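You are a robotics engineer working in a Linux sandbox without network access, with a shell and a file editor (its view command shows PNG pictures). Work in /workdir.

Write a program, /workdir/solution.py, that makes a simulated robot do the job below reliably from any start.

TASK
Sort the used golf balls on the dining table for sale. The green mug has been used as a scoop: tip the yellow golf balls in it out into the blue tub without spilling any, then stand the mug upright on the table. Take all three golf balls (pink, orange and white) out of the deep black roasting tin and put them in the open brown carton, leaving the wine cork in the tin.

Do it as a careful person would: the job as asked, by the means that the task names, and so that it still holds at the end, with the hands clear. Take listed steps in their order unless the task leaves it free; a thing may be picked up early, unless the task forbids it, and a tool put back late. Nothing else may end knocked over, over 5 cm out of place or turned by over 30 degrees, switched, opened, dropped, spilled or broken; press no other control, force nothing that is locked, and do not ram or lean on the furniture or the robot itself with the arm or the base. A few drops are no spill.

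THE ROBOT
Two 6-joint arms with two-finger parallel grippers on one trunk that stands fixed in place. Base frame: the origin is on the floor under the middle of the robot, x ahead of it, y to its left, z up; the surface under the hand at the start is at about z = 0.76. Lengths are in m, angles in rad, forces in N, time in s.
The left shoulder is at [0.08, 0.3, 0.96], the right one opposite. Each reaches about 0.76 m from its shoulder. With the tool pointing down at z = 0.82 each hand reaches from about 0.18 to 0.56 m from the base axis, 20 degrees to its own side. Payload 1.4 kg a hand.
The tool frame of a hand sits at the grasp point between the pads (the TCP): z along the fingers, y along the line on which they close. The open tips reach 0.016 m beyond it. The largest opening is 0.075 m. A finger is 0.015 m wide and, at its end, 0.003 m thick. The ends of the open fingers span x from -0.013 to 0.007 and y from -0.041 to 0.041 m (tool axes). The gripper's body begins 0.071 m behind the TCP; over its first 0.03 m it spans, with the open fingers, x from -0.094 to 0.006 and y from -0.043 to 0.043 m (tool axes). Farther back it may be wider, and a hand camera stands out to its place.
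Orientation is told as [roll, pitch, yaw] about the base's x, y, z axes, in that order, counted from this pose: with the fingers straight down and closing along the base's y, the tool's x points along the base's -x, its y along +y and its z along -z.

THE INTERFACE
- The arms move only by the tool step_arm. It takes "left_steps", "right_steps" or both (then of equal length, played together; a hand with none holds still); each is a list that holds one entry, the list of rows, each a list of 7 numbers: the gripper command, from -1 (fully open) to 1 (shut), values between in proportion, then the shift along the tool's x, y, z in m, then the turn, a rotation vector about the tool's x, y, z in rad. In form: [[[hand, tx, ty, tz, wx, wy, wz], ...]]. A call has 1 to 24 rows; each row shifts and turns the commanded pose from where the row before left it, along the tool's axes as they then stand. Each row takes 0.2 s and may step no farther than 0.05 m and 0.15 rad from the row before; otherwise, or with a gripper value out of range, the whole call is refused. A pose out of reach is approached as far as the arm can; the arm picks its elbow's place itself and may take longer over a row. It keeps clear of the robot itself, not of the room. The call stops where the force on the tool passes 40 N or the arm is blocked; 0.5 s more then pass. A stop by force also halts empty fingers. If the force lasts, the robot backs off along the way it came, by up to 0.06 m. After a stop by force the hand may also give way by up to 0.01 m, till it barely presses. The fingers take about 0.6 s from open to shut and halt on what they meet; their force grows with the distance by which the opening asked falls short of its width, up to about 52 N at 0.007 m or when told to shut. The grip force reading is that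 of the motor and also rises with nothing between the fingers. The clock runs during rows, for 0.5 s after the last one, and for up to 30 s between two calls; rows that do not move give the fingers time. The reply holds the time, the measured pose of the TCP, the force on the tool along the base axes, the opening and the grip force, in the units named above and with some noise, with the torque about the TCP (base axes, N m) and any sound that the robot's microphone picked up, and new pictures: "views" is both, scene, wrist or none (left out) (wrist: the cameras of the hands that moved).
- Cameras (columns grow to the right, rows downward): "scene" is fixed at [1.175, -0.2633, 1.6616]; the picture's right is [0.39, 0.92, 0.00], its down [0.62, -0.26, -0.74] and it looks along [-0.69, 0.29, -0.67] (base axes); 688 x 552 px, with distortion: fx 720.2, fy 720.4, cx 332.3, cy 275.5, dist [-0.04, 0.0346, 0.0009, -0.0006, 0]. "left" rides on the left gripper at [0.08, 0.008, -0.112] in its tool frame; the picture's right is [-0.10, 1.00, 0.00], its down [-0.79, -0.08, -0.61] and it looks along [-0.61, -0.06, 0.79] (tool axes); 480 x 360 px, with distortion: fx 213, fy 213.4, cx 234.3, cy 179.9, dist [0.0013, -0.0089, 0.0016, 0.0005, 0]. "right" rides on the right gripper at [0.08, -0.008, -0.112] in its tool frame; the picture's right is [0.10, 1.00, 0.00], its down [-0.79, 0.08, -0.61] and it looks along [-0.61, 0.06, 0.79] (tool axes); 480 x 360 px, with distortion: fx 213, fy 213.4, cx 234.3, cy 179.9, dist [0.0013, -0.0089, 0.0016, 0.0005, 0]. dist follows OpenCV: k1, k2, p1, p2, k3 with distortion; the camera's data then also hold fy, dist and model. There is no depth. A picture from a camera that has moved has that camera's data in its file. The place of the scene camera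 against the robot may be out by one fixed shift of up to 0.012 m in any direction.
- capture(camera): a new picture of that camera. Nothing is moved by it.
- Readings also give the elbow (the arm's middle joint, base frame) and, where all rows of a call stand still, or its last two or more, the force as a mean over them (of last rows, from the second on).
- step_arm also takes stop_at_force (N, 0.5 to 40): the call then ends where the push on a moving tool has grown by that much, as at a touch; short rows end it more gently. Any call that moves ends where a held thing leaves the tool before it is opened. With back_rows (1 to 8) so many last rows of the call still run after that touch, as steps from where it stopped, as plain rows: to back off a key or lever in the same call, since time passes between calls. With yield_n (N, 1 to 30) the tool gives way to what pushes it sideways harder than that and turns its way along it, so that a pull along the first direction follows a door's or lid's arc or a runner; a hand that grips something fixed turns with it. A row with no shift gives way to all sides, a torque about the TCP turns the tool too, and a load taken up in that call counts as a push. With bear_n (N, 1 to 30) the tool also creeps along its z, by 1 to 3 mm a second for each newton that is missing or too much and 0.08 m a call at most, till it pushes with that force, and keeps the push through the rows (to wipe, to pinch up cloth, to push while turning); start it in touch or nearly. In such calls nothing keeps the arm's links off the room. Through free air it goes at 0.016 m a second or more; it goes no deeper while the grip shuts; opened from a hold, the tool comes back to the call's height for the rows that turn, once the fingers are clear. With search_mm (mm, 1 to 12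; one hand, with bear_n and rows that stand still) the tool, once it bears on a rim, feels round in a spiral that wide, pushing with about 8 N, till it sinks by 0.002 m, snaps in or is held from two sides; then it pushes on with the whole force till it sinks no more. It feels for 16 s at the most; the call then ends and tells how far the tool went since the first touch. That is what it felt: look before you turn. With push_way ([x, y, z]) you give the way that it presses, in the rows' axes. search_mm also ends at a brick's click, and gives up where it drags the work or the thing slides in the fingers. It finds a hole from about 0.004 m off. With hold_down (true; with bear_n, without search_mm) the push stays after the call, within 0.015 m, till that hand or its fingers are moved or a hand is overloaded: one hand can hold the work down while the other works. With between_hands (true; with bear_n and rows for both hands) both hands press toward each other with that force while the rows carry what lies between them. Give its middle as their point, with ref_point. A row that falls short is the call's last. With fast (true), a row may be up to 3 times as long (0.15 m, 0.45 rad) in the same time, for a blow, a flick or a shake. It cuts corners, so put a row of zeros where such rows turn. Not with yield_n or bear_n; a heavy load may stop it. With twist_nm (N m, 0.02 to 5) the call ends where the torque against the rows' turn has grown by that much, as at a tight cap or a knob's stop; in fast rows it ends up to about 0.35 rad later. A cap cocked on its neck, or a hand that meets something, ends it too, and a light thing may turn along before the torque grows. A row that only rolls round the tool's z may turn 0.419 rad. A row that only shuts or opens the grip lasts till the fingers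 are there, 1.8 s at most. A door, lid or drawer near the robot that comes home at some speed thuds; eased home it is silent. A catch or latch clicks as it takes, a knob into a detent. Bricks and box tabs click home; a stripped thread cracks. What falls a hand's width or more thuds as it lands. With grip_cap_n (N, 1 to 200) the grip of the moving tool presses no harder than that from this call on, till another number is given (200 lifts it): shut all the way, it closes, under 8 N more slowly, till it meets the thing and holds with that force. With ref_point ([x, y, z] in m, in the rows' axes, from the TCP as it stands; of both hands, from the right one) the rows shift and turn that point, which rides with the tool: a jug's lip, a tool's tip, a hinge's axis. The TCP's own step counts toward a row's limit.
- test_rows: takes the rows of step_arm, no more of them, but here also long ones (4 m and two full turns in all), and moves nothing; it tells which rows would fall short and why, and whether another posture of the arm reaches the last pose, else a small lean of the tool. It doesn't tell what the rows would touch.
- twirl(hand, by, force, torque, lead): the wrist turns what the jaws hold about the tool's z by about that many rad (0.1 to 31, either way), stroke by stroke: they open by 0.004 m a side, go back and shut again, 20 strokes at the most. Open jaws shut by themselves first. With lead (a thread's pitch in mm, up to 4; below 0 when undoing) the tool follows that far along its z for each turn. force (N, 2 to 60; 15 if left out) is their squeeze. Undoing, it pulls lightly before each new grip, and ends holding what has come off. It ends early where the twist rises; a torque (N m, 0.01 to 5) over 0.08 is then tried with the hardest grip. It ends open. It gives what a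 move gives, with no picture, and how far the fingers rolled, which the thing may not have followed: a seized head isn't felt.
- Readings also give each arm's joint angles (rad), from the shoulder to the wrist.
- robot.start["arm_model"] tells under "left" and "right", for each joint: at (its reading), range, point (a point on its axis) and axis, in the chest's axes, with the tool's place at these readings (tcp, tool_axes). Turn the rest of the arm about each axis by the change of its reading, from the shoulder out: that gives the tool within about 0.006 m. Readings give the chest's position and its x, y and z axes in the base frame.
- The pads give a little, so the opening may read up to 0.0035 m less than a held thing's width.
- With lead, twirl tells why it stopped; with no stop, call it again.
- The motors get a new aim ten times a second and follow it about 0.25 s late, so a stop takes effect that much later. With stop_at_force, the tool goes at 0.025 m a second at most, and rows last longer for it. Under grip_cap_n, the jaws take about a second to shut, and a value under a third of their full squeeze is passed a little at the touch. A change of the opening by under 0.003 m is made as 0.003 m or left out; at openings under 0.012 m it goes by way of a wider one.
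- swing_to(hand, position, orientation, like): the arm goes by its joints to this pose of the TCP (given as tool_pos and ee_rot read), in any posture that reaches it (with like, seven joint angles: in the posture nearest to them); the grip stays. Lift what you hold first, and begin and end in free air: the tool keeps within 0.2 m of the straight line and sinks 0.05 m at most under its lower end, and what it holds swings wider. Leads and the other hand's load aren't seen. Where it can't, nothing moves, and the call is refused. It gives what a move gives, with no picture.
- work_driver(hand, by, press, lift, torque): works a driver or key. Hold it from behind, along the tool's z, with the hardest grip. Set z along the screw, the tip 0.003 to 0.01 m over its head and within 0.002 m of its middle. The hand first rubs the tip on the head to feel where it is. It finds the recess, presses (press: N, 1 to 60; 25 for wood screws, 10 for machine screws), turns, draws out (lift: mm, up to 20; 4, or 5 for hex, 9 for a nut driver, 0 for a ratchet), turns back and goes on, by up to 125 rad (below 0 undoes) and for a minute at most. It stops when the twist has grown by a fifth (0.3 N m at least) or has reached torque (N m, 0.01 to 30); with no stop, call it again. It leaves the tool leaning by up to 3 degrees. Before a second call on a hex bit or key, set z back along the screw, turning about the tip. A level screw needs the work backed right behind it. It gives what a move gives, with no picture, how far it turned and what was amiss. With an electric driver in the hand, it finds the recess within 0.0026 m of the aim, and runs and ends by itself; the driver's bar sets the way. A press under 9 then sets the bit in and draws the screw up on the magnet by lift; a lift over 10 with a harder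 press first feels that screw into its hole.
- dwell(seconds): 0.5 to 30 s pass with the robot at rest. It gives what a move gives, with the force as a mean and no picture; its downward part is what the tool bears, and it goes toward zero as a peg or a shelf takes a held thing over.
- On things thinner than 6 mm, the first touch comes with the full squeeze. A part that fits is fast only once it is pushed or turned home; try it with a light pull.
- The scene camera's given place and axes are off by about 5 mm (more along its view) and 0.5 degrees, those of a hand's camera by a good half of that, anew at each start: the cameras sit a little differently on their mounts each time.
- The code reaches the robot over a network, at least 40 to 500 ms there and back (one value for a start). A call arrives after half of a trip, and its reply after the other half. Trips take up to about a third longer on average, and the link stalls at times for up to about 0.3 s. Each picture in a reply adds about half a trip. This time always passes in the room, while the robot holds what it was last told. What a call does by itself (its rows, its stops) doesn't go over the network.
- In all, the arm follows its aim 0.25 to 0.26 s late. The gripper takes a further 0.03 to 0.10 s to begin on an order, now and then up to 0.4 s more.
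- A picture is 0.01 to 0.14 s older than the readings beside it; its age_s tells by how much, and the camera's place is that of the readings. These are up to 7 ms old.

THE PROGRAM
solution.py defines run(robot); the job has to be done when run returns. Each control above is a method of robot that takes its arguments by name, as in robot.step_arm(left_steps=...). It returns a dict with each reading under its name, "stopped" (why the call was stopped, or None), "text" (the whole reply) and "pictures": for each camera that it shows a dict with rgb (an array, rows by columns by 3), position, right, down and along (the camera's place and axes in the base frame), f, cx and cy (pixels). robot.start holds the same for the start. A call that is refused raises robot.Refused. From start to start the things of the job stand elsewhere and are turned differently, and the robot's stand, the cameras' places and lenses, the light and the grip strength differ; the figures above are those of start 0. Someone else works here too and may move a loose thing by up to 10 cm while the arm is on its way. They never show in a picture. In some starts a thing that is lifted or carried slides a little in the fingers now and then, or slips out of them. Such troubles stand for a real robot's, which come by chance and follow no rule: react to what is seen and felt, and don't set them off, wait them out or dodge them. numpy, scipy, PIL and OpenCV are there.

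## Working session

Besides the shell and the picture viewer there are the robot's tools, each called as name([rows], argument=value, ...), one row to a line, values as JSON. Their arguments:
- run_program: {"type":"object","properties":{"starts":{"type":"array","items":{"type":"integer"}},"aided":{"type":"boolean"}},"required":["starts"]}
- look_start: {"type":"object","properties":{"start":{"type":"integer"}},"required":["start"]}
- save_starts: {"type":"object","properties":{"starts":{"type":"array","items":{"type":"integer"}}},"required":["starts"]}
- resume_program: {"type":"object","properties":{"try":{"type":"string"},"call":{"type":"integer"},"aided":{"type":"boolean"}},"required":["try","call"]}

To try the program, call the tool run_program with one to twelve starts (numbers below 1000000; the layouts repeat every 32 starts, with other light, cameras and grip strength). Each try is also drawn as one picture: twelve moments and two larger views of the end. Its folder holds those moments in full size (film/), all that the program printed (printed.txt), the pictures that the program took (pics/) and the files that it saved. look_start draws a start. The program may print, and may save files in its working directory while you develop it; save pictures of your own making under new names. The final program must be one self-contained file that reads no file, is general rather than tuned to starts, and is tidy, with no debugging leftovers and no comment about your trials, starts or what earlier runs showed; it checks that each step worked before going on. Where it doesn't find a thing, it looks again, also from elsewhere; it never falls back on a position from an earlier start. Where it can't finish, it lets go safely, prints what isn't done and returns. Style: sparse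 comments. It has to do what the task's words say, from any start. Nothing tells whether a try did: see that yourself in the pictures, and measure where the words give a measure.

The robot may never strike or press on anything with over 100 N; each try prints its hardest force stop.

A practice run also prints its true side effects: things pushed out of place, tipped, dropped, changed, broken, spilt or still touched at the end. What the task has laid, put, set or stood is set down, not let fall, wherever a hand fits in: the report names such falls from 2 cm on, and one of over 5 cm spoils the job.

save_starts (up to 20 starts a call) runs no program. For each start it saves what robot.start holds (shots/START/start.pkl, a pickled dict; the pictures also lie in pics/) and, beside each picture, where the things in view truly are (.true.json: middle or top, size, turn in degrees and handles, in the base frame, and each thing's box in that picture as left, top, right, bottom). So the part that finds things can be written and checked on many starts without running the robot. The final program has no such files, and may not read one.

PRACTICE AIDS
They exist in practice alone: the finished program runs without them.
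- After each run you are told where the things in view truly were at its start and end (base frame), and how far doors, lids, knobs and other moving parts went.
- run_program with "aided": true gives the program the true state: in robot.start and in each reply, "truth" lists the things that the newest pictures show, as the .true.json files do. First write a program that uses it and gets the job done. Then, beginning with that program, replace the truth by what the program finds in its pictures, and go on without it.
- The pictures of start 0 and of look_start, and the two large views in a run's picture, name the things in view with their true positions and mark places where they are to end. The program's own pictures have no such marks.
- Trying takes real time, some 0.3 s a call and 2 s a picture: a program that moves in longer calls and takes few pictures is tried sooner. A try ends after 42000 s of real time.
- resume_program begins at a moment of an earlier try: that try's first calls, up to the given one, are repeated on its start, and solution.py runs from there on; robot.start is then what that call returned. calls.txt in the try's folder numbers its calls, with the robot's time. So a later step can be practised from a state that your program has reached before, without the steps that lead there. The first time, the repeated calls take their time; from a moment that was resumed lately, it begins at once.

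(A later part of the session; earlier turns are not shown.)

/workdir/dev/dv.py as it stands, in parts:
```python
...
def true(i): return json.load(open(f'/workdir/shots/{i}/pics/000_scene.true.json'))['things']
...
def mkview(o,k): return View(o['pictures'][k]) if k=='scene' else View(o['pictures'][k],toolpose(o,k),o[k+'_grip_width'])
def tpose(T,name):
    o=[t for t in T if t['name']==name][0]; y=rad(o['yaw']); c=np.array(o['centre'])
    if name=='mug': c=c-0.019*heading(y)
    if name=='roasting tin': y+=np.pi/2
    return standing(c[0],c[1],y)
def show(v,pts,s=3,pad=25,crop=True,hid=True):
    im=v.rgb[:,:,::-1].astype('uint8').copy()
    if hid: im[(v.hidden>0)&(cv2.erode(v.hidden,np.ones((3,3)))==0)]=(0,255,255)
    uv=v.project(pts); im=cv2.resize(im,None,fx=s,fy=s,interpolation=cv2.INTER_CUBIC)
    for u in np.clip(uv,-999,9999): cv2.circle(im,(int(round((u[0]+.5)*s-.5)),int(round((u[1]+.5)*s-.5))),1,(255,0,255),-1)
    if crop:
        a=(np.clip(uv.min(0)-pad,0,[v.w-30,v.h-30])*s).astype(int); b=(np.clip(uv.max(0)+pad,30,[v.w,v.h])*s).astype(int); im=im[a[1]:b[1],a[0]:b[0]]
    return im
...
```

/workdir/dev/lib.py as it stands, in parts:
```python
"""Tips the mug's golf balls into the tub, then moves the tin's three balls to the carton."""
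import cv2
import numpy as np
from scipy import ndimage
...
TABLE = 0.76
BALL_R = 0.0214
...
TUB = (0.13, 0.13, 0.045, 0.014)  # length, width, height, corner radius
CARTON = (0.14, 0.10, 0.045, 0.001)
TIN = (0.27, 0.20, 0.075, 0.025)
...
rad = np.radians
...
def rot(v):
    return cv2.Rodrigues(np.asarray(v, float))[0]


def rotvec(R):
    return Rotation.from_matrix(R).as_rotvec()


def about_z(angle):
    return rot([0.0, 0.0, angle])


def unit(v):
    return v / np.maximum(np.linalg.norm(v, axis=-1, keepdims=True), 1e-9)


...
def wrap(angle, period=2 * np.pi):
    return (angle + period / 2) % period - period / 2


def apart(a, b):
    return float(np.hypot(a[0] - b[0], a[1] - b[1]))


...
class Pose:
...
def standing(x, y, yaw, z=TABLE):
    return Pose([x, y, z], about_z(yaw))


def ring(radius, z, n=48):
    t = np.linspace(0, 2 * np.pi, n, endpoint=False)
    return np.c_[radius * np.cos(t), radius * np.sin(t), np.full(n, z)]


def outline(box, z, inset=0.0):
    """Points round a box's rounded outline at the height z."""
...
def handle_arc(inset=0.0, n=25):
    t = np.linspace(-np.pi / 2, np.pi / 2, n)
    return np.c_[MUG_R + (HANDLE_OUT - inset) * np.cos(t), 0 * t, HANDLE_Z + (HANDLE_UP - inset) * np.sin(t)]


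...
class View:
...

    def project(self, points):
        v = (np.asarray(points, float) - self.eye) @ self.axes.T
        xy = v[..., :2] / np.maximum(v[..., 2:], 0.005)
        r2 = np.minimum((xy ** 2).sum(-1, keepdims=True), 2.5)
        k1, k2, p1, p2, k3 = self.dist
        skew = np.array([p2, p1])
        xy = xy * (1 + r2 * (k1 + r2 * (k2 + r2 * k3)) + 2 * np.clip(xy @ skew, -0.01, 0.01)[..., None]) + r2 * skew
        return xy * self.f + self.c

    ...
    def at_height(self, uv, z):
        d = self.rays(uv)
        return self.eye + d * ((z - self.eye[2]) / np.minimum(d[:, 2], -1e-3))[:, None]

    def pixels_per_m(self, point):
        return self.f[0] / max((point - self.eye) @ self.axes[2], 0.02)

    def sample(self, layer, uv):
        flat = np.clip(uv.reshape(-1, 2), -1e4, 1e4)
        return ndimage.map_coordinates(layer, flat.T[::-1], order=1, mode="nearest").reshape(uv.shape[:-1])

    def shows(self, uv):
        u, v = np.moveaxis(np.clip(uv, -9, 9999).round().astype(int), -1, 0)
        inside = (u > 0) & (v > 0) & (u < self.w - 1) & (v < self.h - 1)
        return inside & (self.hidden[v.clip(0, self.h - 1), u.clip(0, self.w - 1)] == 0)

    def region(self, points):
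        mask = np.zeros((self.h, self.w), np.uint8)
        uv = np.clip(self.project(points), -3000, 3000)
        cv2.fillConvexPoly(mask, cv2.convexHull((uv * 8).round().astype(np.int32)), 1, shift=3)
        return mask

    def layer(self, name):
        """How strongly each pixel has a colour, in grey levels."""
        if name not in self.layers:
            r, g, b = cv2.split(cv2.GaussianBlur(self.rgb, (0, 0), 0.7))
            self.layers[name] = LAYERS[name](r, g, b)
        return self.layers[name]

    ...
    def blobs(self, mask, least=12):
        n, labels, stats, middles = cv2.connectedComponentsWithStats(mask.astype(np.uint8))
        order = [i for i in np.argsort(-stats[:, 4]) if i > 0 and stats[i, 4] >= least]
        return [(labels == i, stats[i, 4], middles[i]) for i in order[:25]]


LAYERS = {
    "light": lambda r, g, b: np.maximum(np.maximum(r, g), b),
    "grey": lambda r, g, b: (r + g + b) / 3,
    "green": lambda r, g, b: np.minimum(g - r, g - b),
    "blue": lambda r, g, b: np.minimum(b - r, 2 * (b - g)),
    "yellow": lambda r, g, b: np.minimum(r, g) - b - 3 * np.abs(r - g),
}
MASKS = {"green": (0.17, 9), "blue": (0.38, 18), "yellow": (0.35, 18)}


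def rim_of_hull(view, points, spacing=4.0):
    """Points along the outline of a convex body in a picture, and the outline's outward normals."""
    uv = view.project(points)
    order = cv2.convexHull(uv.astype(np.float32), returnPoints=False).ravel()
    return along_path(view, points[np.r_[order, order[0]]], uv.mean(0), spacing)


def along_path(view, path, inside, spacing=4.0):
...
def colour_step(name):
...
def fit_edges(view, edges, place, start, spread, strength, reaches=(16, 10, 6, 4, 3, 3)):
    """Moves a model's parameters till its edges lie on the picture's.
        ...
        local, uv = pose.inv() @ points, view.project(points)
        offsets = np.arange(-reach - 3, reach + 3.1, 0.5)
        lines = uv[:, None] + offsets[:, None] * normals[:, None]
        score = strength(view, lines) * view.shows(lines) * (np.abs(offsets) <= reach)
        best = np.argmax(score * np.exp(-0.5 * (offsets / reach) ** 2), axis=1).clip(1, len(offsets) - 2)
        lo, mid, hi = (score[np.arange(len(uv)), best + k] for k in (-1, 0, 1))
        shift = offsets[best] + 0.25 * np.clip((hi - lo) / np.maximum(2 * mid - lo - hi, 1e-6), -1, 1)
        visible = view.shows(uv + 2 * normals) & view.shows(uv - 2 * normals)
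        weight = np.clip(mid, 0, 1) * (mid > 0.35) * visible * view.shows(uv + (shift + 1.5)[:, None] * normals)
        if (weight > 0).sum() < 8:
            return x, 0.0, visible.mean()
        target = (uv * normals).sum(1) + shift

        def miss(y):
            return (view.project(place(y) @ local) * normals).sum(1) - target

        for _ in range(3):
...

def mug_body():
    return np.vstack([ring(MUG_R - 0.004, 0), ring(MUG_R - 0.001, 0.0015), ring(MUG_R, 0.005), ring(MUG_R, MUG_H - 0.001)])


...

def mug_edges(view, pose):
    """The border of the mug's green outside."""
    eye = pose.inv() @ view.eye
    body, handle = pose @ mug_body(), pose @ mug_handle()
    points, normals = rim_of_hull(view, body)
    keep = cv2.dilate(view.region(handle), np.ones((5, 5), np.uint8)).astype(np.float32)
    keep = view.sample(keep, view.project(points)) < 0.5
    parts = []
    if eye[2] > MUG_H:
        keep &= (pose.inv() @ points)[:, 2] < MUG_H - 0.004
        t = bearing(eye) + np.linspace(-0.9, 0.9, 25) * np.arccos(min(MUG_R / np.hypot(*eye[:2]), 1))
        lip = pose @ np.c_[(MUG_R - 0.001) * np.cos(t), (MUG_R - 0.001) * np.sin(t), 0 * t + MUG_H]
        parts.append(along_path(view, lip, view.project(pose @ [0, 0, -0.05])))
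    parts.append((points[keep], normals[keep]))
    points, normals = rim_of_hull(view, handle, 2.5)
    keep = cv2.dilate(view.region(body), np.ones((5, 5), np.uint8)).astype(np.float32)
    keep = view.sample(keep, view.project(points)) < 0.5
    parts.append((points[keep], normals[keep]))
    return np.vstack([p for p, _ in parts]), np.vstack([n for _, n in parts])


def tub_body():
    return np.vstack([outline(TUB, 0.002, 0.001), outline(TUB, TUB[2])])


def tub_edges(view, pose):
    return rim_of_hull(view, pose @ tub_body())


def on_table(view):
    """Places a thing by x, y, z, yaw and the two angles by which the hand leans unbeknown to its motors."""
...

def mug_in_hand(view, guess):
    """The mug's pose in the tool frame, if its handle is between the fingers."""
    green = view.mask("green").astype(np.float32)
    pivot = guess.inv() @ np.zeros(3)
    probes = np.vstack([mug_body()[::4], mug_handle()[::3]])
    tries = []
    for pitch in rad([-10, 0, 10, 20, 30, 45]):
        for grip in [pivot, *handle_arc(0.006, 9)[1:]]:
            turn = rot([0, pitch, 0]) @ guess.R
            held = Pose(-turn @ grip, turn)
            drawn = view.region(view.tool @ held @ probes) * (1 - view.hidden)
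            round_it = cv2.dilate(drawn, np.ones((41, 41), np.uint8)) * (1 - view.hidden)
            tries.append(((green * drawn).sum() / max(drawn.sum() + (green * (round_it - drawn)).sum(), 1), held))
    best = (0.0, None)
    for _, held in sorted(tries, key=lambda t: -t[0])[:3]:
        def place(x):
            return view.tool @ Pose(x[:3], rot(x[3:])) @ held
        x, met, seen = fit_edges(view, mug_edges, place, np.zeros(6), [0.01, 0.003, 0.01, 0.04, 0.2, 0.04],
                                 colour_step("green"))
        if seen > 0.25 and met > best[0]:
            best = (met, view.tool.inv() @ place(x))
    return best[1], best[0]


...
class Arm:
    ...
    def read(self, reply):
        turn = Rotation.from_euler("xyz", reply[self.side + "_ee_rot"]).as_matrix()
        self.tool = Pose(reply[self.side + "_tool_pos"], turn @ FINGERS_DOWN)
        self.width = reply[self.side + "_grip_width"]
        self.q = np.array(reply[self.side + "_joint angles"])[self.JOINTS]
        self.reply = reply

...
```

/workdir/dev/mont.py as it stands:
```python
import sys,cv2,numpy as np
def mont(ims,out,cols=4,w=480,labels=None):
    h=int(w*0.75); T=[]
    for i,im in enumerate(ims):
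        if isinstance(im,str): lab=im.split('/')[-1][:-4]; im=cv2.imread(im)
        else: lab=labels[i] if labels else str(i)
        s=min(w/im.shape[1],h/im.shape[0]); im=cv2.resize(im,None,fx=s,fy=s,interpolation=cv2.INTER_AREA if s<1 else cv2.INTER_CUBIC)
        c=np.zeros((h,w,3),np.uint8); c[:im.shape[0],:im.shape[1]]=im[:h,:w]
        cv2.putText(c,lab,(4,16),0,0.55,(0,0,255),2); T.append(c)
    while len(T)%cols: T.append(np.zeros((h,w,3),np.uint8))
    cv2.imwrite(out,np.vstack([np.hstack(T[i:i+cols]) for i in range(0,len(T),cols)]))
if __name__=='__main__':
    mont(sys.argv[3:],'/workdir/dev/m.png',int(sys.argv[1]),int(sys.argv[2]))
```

```bash
cd /workdir/dev; python3 - <<'E'
s=open('p2_vision.py').read()
a=s.index("LAYERS = {"); b=s.index("def rim_of_hull")
s=s[:a]+'''LAYERS = {
    "light": lambda r, g, b: np.maximum(np.maximum(r, g), b),
    "grey": lambda r, g, b: (r + g + b) / 3,
    "red": lambda r, g, b: r,
    "warm": lambda r, g, b: r - b,
    "green": lambda r, g, b: np.minimum(g - r, g - b),
    "blue": lambda r, g, b: np.minimum(b - r, 2 * (b - g)),
    "yellow": lambda r, g, b: np.minimum(r, g) - b - 2 * np.abs(r - g),
    "orange": lambda r, g, b: np.minimum(r - g, 3 * (g - b) + 0.1 * r),
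    "pink": lambda r, g, b: np.minimum(r - g, 3 * (b - g) + 0.45 * r),
    "white": lambda r, g, b: np.minimum(np.minimum(r, g), b),
}
MASKS = {"green": (0.17, 9), "blue": (0.38, 18), "yellow": (0.42, 18), "orange": (0.42, 20), "pink": (0.27, 16),
         "white": (0.68, 60)}  # least share of the brightness, and least level


'''+s[b:]
a=s.index("def mug_body"); 
s=s[:a]+'''def any_step(view, lines):
    change = sum(np.gradient(view.sample(view.layer(name), lines), axis=1) ** 2 for name in ("grey", "warm", "green"))
    return 2 * np.sqrt(change) / (2.5 + 0.025 * view.sample(view.layer("light"), lines))


def dark_step(view, lines):
    light = view.sample(view.layer("light"), lines)
    return 2 * np.gradient(light, axis=1) / 6 * (np.roll(light, 5, axis=1) < 30)


def card_step(view, lines):
    """The step up from a carton's shaded inside to its lit rim."""
    red = view.sample(view.layer("red"), lines)
    brown = np.roll(view.sample(view.layer("warm"), lines) > 0.25 * red + 3, 4, axis=1)
    return 2 * np.gradient(red, axis=1) / (2 + 0.02 * red) * brown


'''+s[a:]
s=s.replace('''def tub_body():
    return np.vstack([outline(TUB, 0.002, 0.001), outline(TUB, TUB[2])])


def tub_edges(view, pose):
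    return rim_of_hull(view, pose @ tub_body())
''','''def box_body(box):
    return np.vstack([outline(box, 0.002, 0.001), outline(box, box[2])])


def box_edges(box):
    return lambda view, pose: rim_of_hull(view, pose @ box_body(box))


def carton_edges(view, pose):
    rim = pose @ outline(CARTON, CARTON[2], 0.003)
    return along_path(view, np.vstack([rim, rim[:1]]), view.project(rim.mean(0)))


def ball_edges(view, pose):
    sight = pose.p - view.eye
    sine = BALL_R / np.linalg.norm(sight)
    a = unit(np.cross(sight, view.axes[0]))
    disc = ring(BALL_R * np.sqrt(1 - sine ** 2), -BALL_R * sine) @ np.array([a, np.cross(unit(sight), a), unit(sight)])
    return along_path(view, pose.p + np.vstack([disc, disc[:1]]), view.project(pose.p), 2.5)
''')
s=s.replace('''        weight = np.clip(mid, 0, 1) * (mid > 0.35)''','''        weight = np.clip(mid, 0, 1) * (mid > 0.4)''')
s=s.replace('''    def project(self, points):''','''    def without(self, *bodies):
        """The same picture, less what these convex bodies hide."""
        other = copy.copy(self)
        for body in bodies:
            other.hidden = other.hidden | cv2.dilate(self.region(body), np.ones((7, 7), np.uint8))
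        return other

    def project(self, points):''')
open('p2_vision.py','w').write(s)
s=open('p1_geometry.py').read()
s=s.replace("import cv2\n","import copy\n\nimport cv2\n")
open('p1_geometry.py','w').write(s)
s=open('p3_find.py').read()
a=s.index("def mug_in_hand")
s=s[:a]+'''class Sighting:
    """A thing's pose on the table, how well it fits, and the turn that offsets the hand's unread lean."""

    def __init__(self, x, met, seen):
        self.pose = Pose(x[:3], about_z(x[3]))
        self.back = rot([-x[4], -x[5], 0.0])
        self.met, self.seen = met, seen


def in_zone(p, margin=0.0):
    return 0.28 - margin < p[0] < 0.76 + margin and abs(p[1]) < 0.55 + margin


def fit_standing(view, edges, strength, pose, turn=0.2, back=np.eye(3)):
    if view.tool is None:
        spread, reaches = [0.02, 0.02, 0.001, turn, 1e-4, 1e-4], (6, 4, 3, 3)
    else:
        spread, reaches = [0.02, 0.02, 0.004, turn, 0.05, 0.05], (18, 12, 8, 5, 3, 3)
    start = [*pose.p[:2], TABLE, pose.yaw, *-rotvec(back)[:2]]
    return Sighting(*fit_edges(view, edges, on_table(view), start, spread, strength, reaches))


def overlap(view, mask, bodies, pose):
    drawn = np.zeros_like(mask)
    for body in bodies:
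        drawn |= view.region(pose @ body)
    drawn &= 1 - view.hidden
    return cv2.countNonZero(drawn & mask) / max(cv2.countNonZero(drawn | mask), 1)


def climb(score, x, steps):
    x, best = np.array(x, float), score(x)
    for scale in (1.0, 0.5, 0.25):
        for _ in range(6):
            tries = [x + sign * scale * d for d in np.diag(steps) for sign in (-1, 1)]
            values = [score(t) for t in tries]
            if max(values) <= best:
                break
            x, best = tries[int(np.argmax(values))], max(values)
    return x, best


def blob_poses(view, mask, bodies, size, height, yaws, near):
    """Rough poses of the blobs that could be the thing, best first."""
    found = []
    for blob, area, middle in view.blobs(mask & (1 - view.hidden), 60):
        p = view.at_height(middle, TABLE + height)[0]
        share = area / (size * view.pixels_per_m(p)) ** 2
        if not in_zone(p, 0.03) or not 0.2 < share < 4 or (near is not None and apart(p, near) > 0.2):
            continue
        blob = blob.astype(np.uint8)

        def score(x):
            return overlap(view, blob, bodies, standing(*x))
        x = max(([p[0], p[1], yaw] for yaw in yaws), key=score)
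        x, _ = climb(score, x, [0.016, 0.016, 0.2])
        x, value = climb(score, max(([x[0], x[1], x[2] + yaw] for yaw in yaws), key=score), [0.006, 0.006, 0.15])
        found.append((value, standing(*x)))
    return [pose for value, pose in sorted(found, key=lambda f: -f[0]) if value > 0.35][:3]


def best_of(sightings, met=0.55, seen=0.35):
    good = [s for s in sightings if s.met > met and s.seen > seen and in_zone(s.pose.p)]
    return max(good, key=lambda s: s.met, default=None)


def find_mug(view, near=None):
    """The upright mug; its x axis points along the handle."""
    green = view.mask("green")
    filled = cv2.morphologyEx(green, cv2.MORPH_CLOSE, np.ones((3, 3), np.uint8))
    found = []
    for pose in blob_poses(view, filled, [mug_body()[::3]], 0.075, 0.04, [0.0], near):
        body = fit_standing(view, lambda v, p: mug_edges(v, p, False), colour_step("green"), pose)
        place = on_table(view)
        level = np.clip(view.layer("green") / (view.layer("light") + 10), 0, 0.15)
        scores = []
        yaws = rad(np.arange(0, 360, 4))
        for yaw in yaws:
            seen_at = place(np.r_[body.pose.p, yaw, -rotvec(body.back)[:2]])
            uv = view.project(seen_at @ handle_arc(0.004))
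            if not scores:
                clear = 1.0 - cv2.dilate(view.region(seen_at @ mug_body()), np.ones((3, 3), np.uint8))
            scores.append(((view.sample(level, uv) - 0.05) * view.sample(clear, uv) * view.shows(uv)).sum())
        scores = ndimage.gaussian_filter1d(np.array(scores), 1, mode="wrap") - 0.01 * np.cos(yaws)
        pose = standing(*body.pose.p[:2], yaws[np.argmax(scores)])
        found.append(fit_standing(view, mug_edges, colour_step("green"), pose, back=body.back))
        found[-1].handle_seen = scores.max() > 0.35
    return best_of(found)


def find_tub(view, near=None):
    poses = blob_poses(view, view.mask("blue"), [box_body(TUB)], 0.13, 0.03, rad([0, 22, 45, 67]), near)
    return best_of(fit_standing(view, box_edges(TUB), colour_step("blue"), pose) for pose in poses)


def top_view(view, z, cell):
    """The picture laid flat on the plane at z, where it shows that plane, and the cells' places."""
    x, y = np.meshgrid(np.arange(0.2, 0.88, cell), np.arange(-0.62, 0.62, cell), indexing="ij")
    uv = view.project(np.stack([x, y, np.full_like(x, z)], -1))
    maps = np.clip(uv, -9, 9999).astype(np.float32)
    flat = cv2.remap(cv2.GaussianBlur(view.rgb, (0, 0), 0.6), maps[..., 0], maps[..., 1], cv2.INTER_LINEAR)
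    return flat, view.shows(uv).astype(np.float32), x, y


def stencil(cell, yaw, inside):
    """A kernel over the cells whose places in a frame turned by yaw are inside."""
    k = np.arange(-int(0.2 / cell), int(0.2 / cell) + 1) * cell
    x, y = np.meshgrid(k, k, indexing="ij")
    kernel = inside(x * np.cos(yaw) + y * np.sin(yaw), y * np.cos(yaw) - x * np.sin(yaw)).astype(np.float32)
    return kernel / kernel.sum()


def peaks(scores, yaws, x, y, near, count):
    best, which = np.max(scores, axis=0), np.argmax(scores, axis=0)
    best[(x < 0.3) | (x > 0.72) | (np.abs(y) > 0.5)] = -9
    if near is not None:
        best[np.hypot(x - near[0], y - near[1]) > 0.16] = -9
    poses = []
    for _ in range(count):
        i = np.unravel_index(np.argmax(best), best.shape)
        poses.append((best[i], standing(x[i], y[i], yaws[which[i]])))
        best[np.hypot(x - x[i], y - y[i]) < 0.015] = -9
    return poses


def find_tin(view, near=None):
    cell, yaws = 0.005, rad(np.arange(-90, 90, 7.5))
    flat, shown, x, y = top_view(view, TABLE + TIN[2], cell)
    black = (np.clip((34 - flat.max(-1)) / 16, 0, 1) - 0.4) * shown
    a, b = TIN[0] / 2, TIN[1] / 2
    scores = []
    for yaw in yaws:
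        inner = stencil(cell, yaw, lambda u, v: (abs(u) < a) & (abs(v) < b))
        outer = stencil(cell, yaw, lambda u, v: (abs(u) < a + 0.04) & (abs(v) < b + 0.04) & ((abs(u) > a) | (abs(v) > b)))
        scores.append(cv2.filter2D(black, -1, inner - 0.3 * outer, borderType=cv2.BORDER_CONSTANT))
    mask = (view.layer("light") < 26).astype(np.uint8) & (1 - view.hidden)
    found = []
    for value, pose in peaks(scores, yaws, x, y, near, 1):
        around = mask & view.region(pose @ (box_body(TIN) * [1.4, 1.4, 1]))
        at, _ = climb(lambda t: overlap(view, around, [box_body(TIN)], standing(*t)), [*pose.p[:2], pose.yaw], [0.012, 0.012, 0.1])
        if value > 0.15:
            found.append(fit_standing(view, box_edges(TIN), dark_step, standing(*at)))
    return best_of(found, met=0.4)


def find_carton(view, near=None):
    cell, yaws = 0.003, rad(np.arange(-90, 90, 6))
    flat, shown, x, y = top_view(view, TABLE + CARTON[2], cell)
    r, g, b = cv2.split(np.log(cv2.GaussianBlur(flat, (0, 0), 1.0) + 6))
    woody = (r - g > 0.08) & (r - g < 0.55) & (g - b > 0.1) & (g > 3.2) & (shown > 0)
    if not woody.any():
        return None
    depth = (g - b) - 0.5 * g
    brown = (np.clip((depth - np.percentile(depth[woody], 40)) / 0.5, 0, 1) * woody - 0.3) * shown
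    red = np.log(flat[..., 0] + 10)
    slope = [np.clip(d / 0.05, -2, 2) * cv2.erode(shown, np.ones((3, 3))) for d in np.gradient(red)]
    a, c = CARTON[0] / 2 - 0.003, CARTON[1] / 2 - 0.003
    scores = []
    for yaw in yaws:
        score = 2 * cv2.filter2D(brown, -1, stencil(cell, yaw, lambda u, v: (abs(u) < a) & (abs(v) < c)))
        for k in range(4):
            out, half = (a, c) if k % 2 == 0 else (c, a)
            side = yaw + k * np.pi / 2
            rise = np.clip(slope[0] * np.cos(side) + slope[1] * np.sin(side), 0, 1).astype(np.float32)
            score += 0.4 * cv2.filter2D(rise, -1, stencil(cell, side, lambda u, v: (abs(u - out) < 0.004) & (abs(v) < half)))
        scores.append(score)
    found = [fit_standing(view, carton_edges, card_step, pose) for value, pose in peaks(scores, yaws, x, y, near, 3) if value > 0.6]
    return best_of(found, met=0.6, seen=0.5)


def fit_ball(view, p, spread=0.02):
    radius = BALL_R * view.pixels_per_m(p)
    reaches = [max(radius * k, 2.0) for k in (0.35, 0.25, 0.15, 0.1, 0.08)]
    spreads = [spread, spread, 0.001 if view.tool is None else spread]
    return fit_edges(view, ball_edges, lambda x: Pose(x, np.eye(3)), p, spreads, any_step, reaches)


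def colour_share(view, colour, p):
    uv = view.project(p) + (ring(1, 0, 16)[:, None, :2] * np.linspace(0.15, 0.8, 5)[:, None]).reshape(-1, 2) * BALL_R * view.pixels_per_m(p)
    shown = view.shows(uv)
    return (view.sample(view.mask(colour).astype(np.float32), uv) * shown).sum() / max(shown.sum(), 1)


def find_balls(view, colour, near=None, within=0.2):
    """The middles of the balls of a colour that lie at about the table's height, best first."""
    z = TABLE + BALL_R + 0.003
    mask = cv2.morphologyEx(view.mask(colour), cv2.MORPH_CLOSE, np.ones((3, 3), np.uint8)) & (1 - view.hidden)
    depth = cv2.GaussianBlur(cv2.distanceTransform(ndimage.binary_fill_holes(mask).astype(np.uint8), cv2.DIST_L2, 5), (0, 0), 1)
    v, u = np.nonzero((depth == ndimage.maximum_filter(depth, 7)) & (depth > 1.5))
    found = []
    for i in np.argsort(-depth[v, u])[:200]:
        p = view.at_height([u[i], v[i]], z)[0]
        if not in_zone(p) or (near is not None and apart(p, near) > within):
            continue
        if not 0.35 < depth[v[i], u[i]] / (BALL_R * view.pixels_per_m(p)) < 1.45 or any(apart(p, f[1]) < 0.02 for f in found):
            continue
        p, met, seen = fit_ball(view, p)
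        share = colour_share(view, colour, p)
        if met > 0.55 and seen > 0.4 and share > 0.4 and abs(p[2] - z) < 0.04 and all(apart(p, f[1]) > 0.025 for f in found):
            found.append((met + share, p))
    return [p for _, p in sorted(found, key=lambda f: -f[0])]


'''+s[a:]
open('p3_find.py','w').write(s)
s=open('p2_vision.py').read()
s=s.replace("def mug_edges(view, pose):","def mug_edges(view, pose, with_handle=True):")
s=s.replace("    keep = view.sample(keep, view.project(points)) < 0.5\n    parts = []","    keep = (view.sample(keep, view.project(points)) < 0.5) | (not with_handle)\n    parts = []")
s=s.replace("""    keep = view.sample(keep, view.project(points)) < 0.5
    parts.append((points[keep], normals[keep]))
    return""","""    keep = (view.sample(keep, view.project(points)) < 0.5) & with_handle
    parts.append((points[keep], normals[keep]))
    return""")
open('p2_vision.py','w').write(s)
E
cat p[0-9]_*.py > lib.py
cat > t3.py <<'E'
from dv import *
import time
for i in range(32):
    s=start(i); T=true(i); v=mkview(s,'scene'); line=f'{i:2d}'; t0=time.time()
    for name,f,per in(('mug',find_mug,360),('clean-ball tub',find_tub,90),('sale carton',find_carton,180),('roasting tin',find_tin,180)):
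        r=f(v); m=tpose(T,name)
        line+=' | '+('NONE' if r is None else '%3d %3d %4d %.2f'%(*((r.pose.p-m.p)[:2]*1e3),np.degrees(wrap(r.pose.yaw-m.yaw,rad(per))),r.met))
    balls=sorted([o['centre'] for o in T if 'golf' in o['name'] and abs(o['centre'][2]-.785)<.0005 and o['centre'][0]<.64 and o['centre'][1]>0])
    for c,b in zip(('orange','white','pink'),balls):
        r=find_balls(v,c); d=[p for p in r if apart(p,b)<.03]
        line+=f' | {c[0]}{len(r)} '+('%3d %3d'%tuple((d[0]-b)[:2]*1e3) if d else 'NONE')
    print(line,'%.1fs'%(time.time()-t0))
E
python3 t3.py
```

```text
 0 | -11  -2    0 0.92 |  -8   0    0 1.00 | -10  -1    0 0.90 |  -3   1    0 0.51 | o1 -10   1 | w11 -11   2 | p2 -10   2 1.8s
 1 |  -3  10    0 0.91 |  -1  10    0 1.00 |  -3  10    0 1.00 |   1  11    0 0.76 | o3  -2  12 | w6  -2  13 | p1  -2  12 1.4s
 2 |   3   0    0 0.93 |   3   0    0 1.00 |   2  -2    0 0.90 | -35  34   89 0.44 | o2   2   0 | w7   2   1 | p1   2   2 2.0s
 3 | NONE | -10   8    0 0.84 | -11   6    0 1.00 |  -9  10    0 0.68 | o1 -13  12 | w8 -12  12 | p1 -11  12 1.4s
 4 |   6   0    0 0.92 |   9   0    0 1.00 |   8   0    0 1.00 |   9   2    0 0.72 | o2   8   3 | w9   8   3 | p1   9   2 2.0s
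 5 |  -8 -12    1 0.96 |  -4 -12    0 0.84 |  -5  -9    0 1.00 |   0 -10    0 0.80 | o1  -2 -10 | w9  -2 -10 | p2  -2 -11 1.7s
 6 |  -4  12   -1 0.95 |  -3  12    0 0.84 |  -3  10    0 1.00 | NONE | o1  -4  16 | w10  -4  17 | p1  -4  17 1.8s
 7 | NONE |  -4  -4    0 0.93 |  -5  -4    0 0.98 |  -2  -5   -2 0.78 | o2  -4  -5 | w7  -4  -5 | p1  -4  -4 2.0s
 8 |   4  -8    0 0.89 |   5  -7    0 1.00 |   3  -9    0 0.84 | NONE | o3   4  -5 | w5   4  -4 | p1   5  -5 1.9s
 9 | -16   7    0 0.88 | -13  11    0 0.96 | -14   9    0 0.92 | -14  12    0 0.65 | o1 -13  12 | w6 -13  12 | p1 -12  11 1.9s
10 |  -7   5    0 0.93 |  -6   9    0 0.98 |  -7   7    0 0.94 |  -9  12    0 0.69 | o1  -8  11 | w5  -8  11 | p2  -6  11 1.9s
11 |  -1   7    0 0.96 |   0   5    0 0.85 |   0   6    0 0.98 |   5   5    0 0.92 | o4   4   7 | w4   3   7 | p1   3   6 1.8s
12 | NONE |  -8 -11    0 1.00 |  -9 -13    0 0.67 |  -7 -12    0 0.92 | o2  -6 -11 | w5  -8 -10 | p1  -7 -10 1.7s
13 |   8  18   -1 0.92 |  10  21   -1 0.89 |   7  20    0 0.98 | -23  62   89 0.48 | o7  10  27 | w7 NONE | p1 NONE 1.7s
14 |  -2  17    0 0.89 |  -2  17    0 1.00 |  -2  17    0 1.00 |   2  14    0 0.49 | o1  -3  17 | w10  -3  17 | p1  -2  17 1.7s
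15 | -16   1    0 0.88 | -16   0    0 1.00 | -16   0    0 0.95 | -16   0    0 0.94 | o6 -17   0 | w6 -18   1 | p1 -18   0 1.7s
16 | -22  -5    0 0.90 | -22  -3    0 1.00 | -24  -5    0 1.00 | -25  -2    0 0.76 | o5 -25  -1 | w6 -26   0 | p1 -24   0 1.7s
17 |  -2  -8    0 0.86 |   2  -8    0 0.74 |   3  -9    0 1.00 |  11 -14    0 0.56 | o4   5 -11 | w19   4 -10 | p1   4 -10 2.0s
18 | -11  -3   -1 0.81 |  -9  -3    0 0.79 | -11  -4    0 1.00 | NONE | o4  -9  -1 | w7  -9   0 | p1  -8  -1 1.9s
19 |   1 -27    1 0.88 |   5 -22    0 0.78 |   3 -21    0 1.00 |   5 -24   -2 0.42 | o1   4 -18 | w8   4 -18 | p1   5 -18 1.5s
20 | -18   5    0 0.84 | -15   7    0 0.98 |   4   8   -1 0.86 |  -5   7    0 0.44 | o1 -13  10 | w14 -14   9 | p2 -13   9 1.7s
21 |  -3  10   -1 0.91 |   0  10   -1 0.94 |   0  11    0 0.98 |   0  13    0 0.82 | o4   0  14 | w8   0  14 | p2   1  13 1.7s
22 | NONE |   0  11    0 0.83 |   0  10    0 0.84 |   3  14    0 0.68 | o1   0  14 | w7   0  14 | p1   0  14 1.5s
23 |  -8 -10    2 0.88 |  -7  -7    0 0.97 |  -9  -7    0 1.00 |  -9  -5    0 0.75 | o3  -9  -4 | w9  -8  -4 | p1  -7  -3 1.6s
24 |   3  11    0 0.78 |   3  14    0 0.96 |   2  12    0 0.95 |   0  17    0 0.80 | o1   0  18 | w9   0  19 | p1   2  20 1.6s
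25 |  -5   3    0 0.85 |  -3   4    0 1.00 |  -5   3    0 1.00 | NONE | o4  -5   8 | w6  -5   8 | p1  -4   7 1.9s
26 | NONE | -10   5    0 0.82 | -13   5    0 0.91 | -12   8    0 0.72 | o4 -11   8 | w11 -11   9 | p1 -10   7 1.7s
27 | NONE |  -4   5    0 0.83 |  -4   6    0 0.95 |   1   6   -1 0.80 | o5  -2   7 | w5  -1   7 | p1  -1   5 1.5s
28 |   2   4    0 0.93 |   5   3    0 1.00 |   7   4    0 0.77 |  10   6    1 0.48 | o1   7   4 | w8   6   5 | p1   5   4 1.5s
29 | -15 -11    0 0.89 | -12  -8    0 0.89 | -17  -9    0 0.98 | NONE | o4 -19  -2 | w11 -17  -2 | p2 -14  -2 1.5s
30 | NONE |   0   4    0 1.00 |  -2   3    0 1.00 |   2   7    0 0.72 | o4  -2   8 | w7  -1   8 | p1   0   8 1.3s
31 |  -9  -5    2 0.93 |  -7  -3    0 0.89 |  -9  -5    0 0.87 |  -1   0    2 0.50 | o3 -13  -2 | w10 -13  -1 | p1 -12  -1 1.7s
```

```bash
cd /workdir/dev; cat > t4.py <<'E'
from dv import *
ims=[]
for i in (0,2,6,13,18,25,29,31):
    s=start(i); T=true(i); v=mkview(s,'scene'); m=tpose(T,'roasting tin'); r=fit_standing(v,box_edges(TIN),dark_step,m)
    v.rgb=255*(v.rgb/255)**0.5
    ims.append(show(v,box_edges(TIN)(v,r.pose)[0],3,15)); print(i,r.met)
for i in (3,12,26,30):
    s=start(i); T=true(i); v=mkview(s,'scene'); m=tpose(T,'mug')
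    ims.append(show(v,mug_edges(v,m)[0],6,12))
mont(ims,'m.png',4,480)
E
python3 t4.py
```

```text
0 0.5263157894736842
2 0.8313253012048193
6 0.7777777777777778
13 0.8068181818181818
18 0.8174603174603174
25 0.8253968253968254
29 0.5625
31 0.5036496350364964
```

View /workdir/dev/m.png

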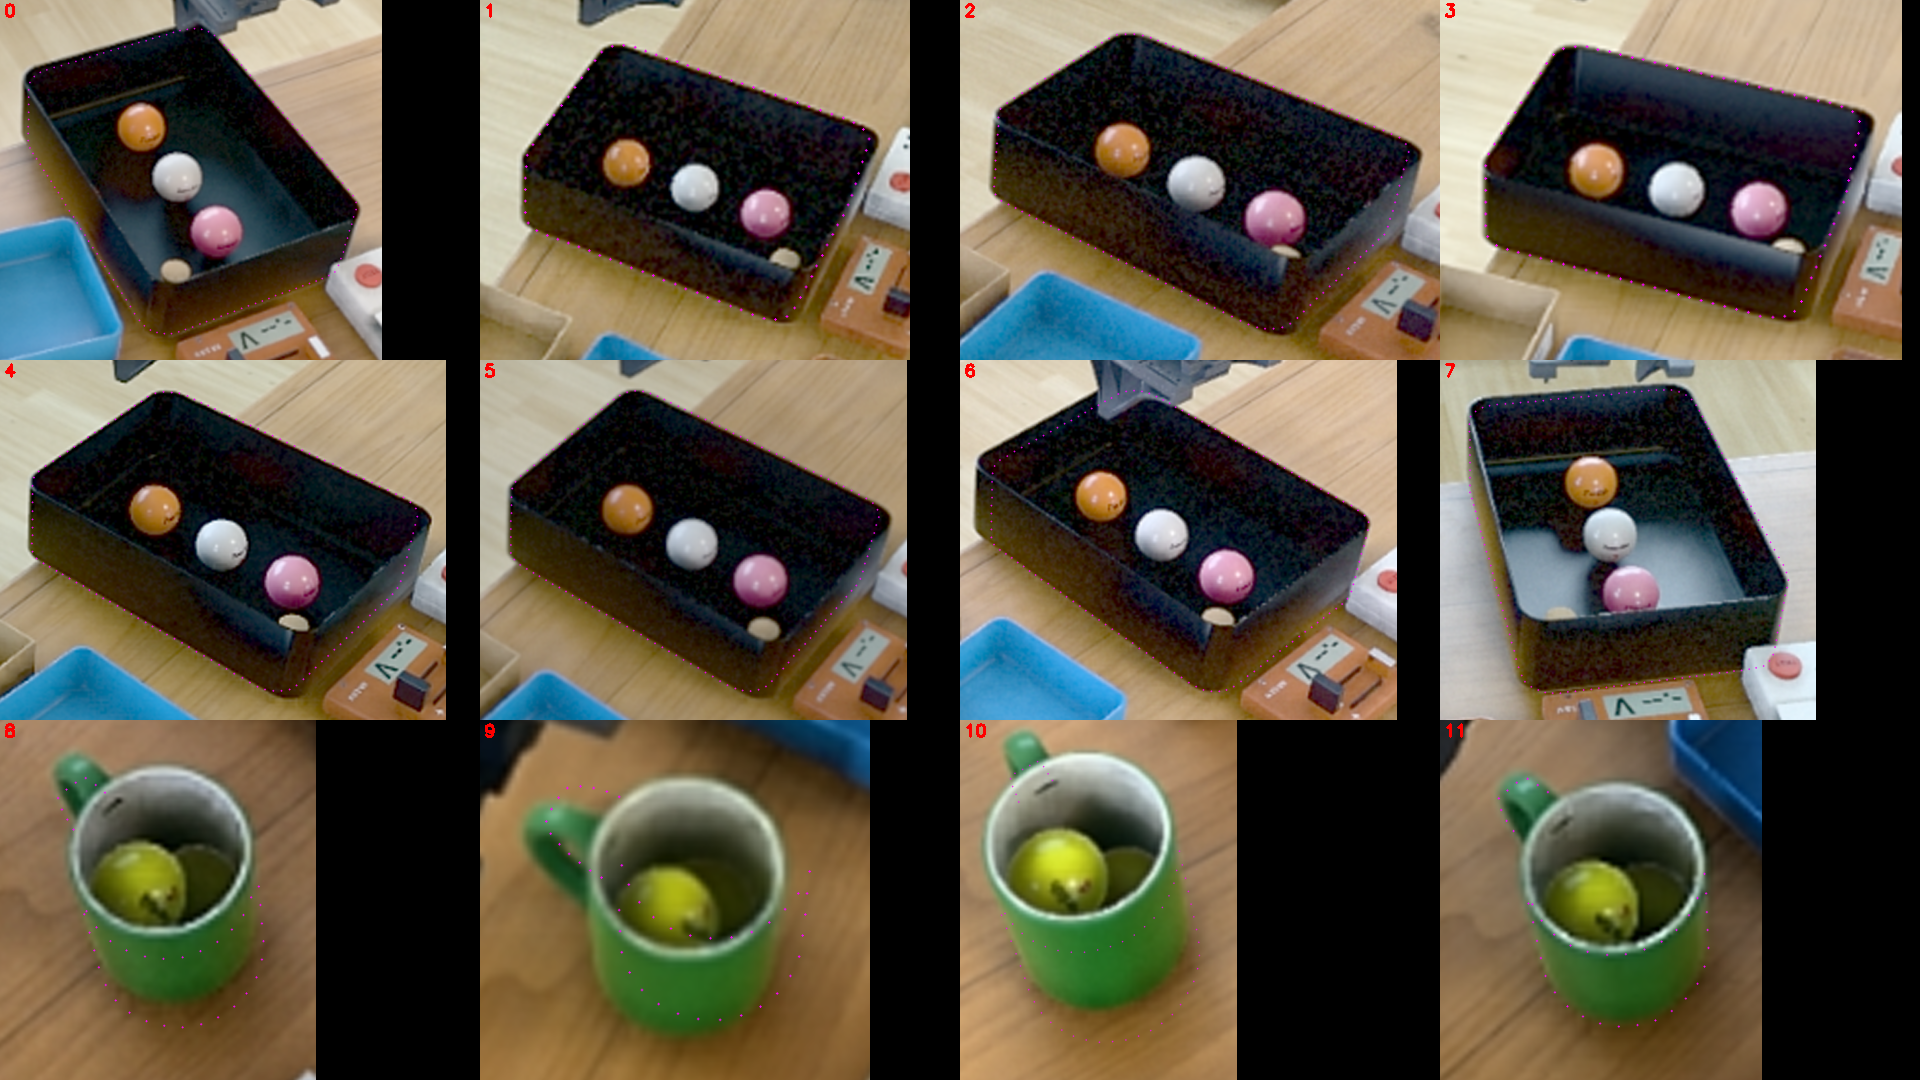

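```bash
cd /workdir; ls; ls dev; ls runs; cat dev/build.sh; cat dev/p1_geometry.py
```

```text
dev
pics
runs
shots
solution.py
start0
build.sh
colors.py
devlog.py
dv.py
e1.py
e2.py
e3.py
kin.py
last.sh
lib.py
m.png
mont.py
p1_geometry.py
p2_vision.py
p3_find.py
p4_arm.py
pour_search.py
sheet.py
sheet0.png
sheet1.png
sheet2.png
sheet3.png
t1.py
t2.py
t3.py
t4.py
util.py
003_start0
004_start0
005_start0
006_start0
006_start7
#!/bin/bash
cd /workdir/dev
cat p[0-9]_*.py > lib.py
cat lib.py ${1:-} > ../solution.py
"""Tips the mug's golf balls into the tub, then moves the tin's three balls to the carton."""
import copy

import cv2
import numpy as np
from scipy import ndimage
from scipy.spatial.transform import Rotation

TABLE = 0.76
BALL_R = 0.0214
MUG_R, MUG_H = 0.039, 0.095
HANDLE_OUT, HANDLE_UP, HANDLE_Z, HANDLE_HALF = 0.038, 0.033, 0.053, 0.0065
TUB = (0.13, 0.13, 0.045, 0.014)  # length, width, height, corner radius
CARTON = (0.14, 0.10, 0.045, 0.001)
TIN = (0.27, 0.20, 0.075, 0.025)
OPENING = 0.075
UP = np.array([0.0, 0.0, 1.0])
FINGERS_DOWN = np.diag([-1.0, 1.0, -1.0])
rad = np.radians


# ---------------------------------------------------------------- geometry

def rot(v):
    return cv2.Rodrigues(np.asarray(v, float))[0]


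def rotvec(R):
    return Rotation.from_matrix(R).as_rotvec()


def about_z(angle):
    return rot([0.0, 0.0, angle])


def unit(v):
    return v / np.maximum(np.linalg.norm(v, axis=-1, keepdims=True), 1e-9)


def heading(angle):
    return np.array([np.cos(angle), np.sin(angle), 0.0])


def bearing(v):
    return np.arctan2(v[1], v[0])


def wrap(angle, period=2 * np.pi):
    return (angle + period / 2) % period - period / 2


def apart(a, b):
    return float(np.hypot(a[0] - b[0], a[1] - b[1]))


def hand_axes(yaw, lean):
    """Tool axes with the fingers leaning from straight down toward the heading yaw."""
    return about_z(yaw) @ rot([0.0, -lean, 0.0]) @ FINGERS_DOWN


class Pose:
    def __init__(self, p, R):
        self.p, self.R = np.array(p, float), np.array(R, float)

    def __matmul__(self, other):
        if isinstance(other, Pose):
            return Pose(self.p + self.R @ other.p, self.R @ other.R)
        return np.asarray(other, float) @ self.R.T + self.p

    def inv(self):
        return Pose(-self.R.T @ self.p, self.R.T)

    def shifted(self, d):
        return Pose(self.p + d, self.R)

    def toward(self, other, t):
        return Pose(self.p + t * (other.p - self.p), self.R @ rot(t * rotvec(self.R.T @ other.R)))

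    def gap(self, other):
        return np.linalg.norm(other.p - self.p), np.linalg.norm(rotvec(self.R.T @ other.R))

    @property
    def yaw(self):
        return bearing(self.R[:, 0])


def standing(x, y, yaw, z=TABLE):
    return Pose([x, y, z], about_z(yaw))


def ring(radius, z, n=48):
    t = np.linspace(0, 2 * np.pi, n, endpoint=False)
    return np.c_[radius * np.cos(t), radius * np.sin(t), np.full(n, z)]


def outline(box, z, inset=0.0):
    """Points round a box's rounded outline at the height z."""
    a, b, r = box[0] / 2 - inset, box[1] / 2 - inset, max(box[3] - inset, 0.0005)
    corners = []
    for k, (sx, sy) in enumerate([(1, 1), (-1, 1), (-1, -1), (1, -1)]):
        t = (k + np.linspace(0, 1, 5)) * np.pi / 2
        corners.append(np.c_[sx * (a - r) + r * np.cos(t), sy * (b - r) + r * np.sin(t), np.full(5, z)])
    return np.vstack(corners)


def handle_arc(inset=0.0, n=25):
    t = np.linspace(-np.pi / 2, np.pi / 2, n)
    return np.c_[MUG_R + (HANDLE_OUT - inset) * np.cos(t), 0 * t, HANDLE_Z + (HANDLE_UP - inset) * np.sin(t)]
```

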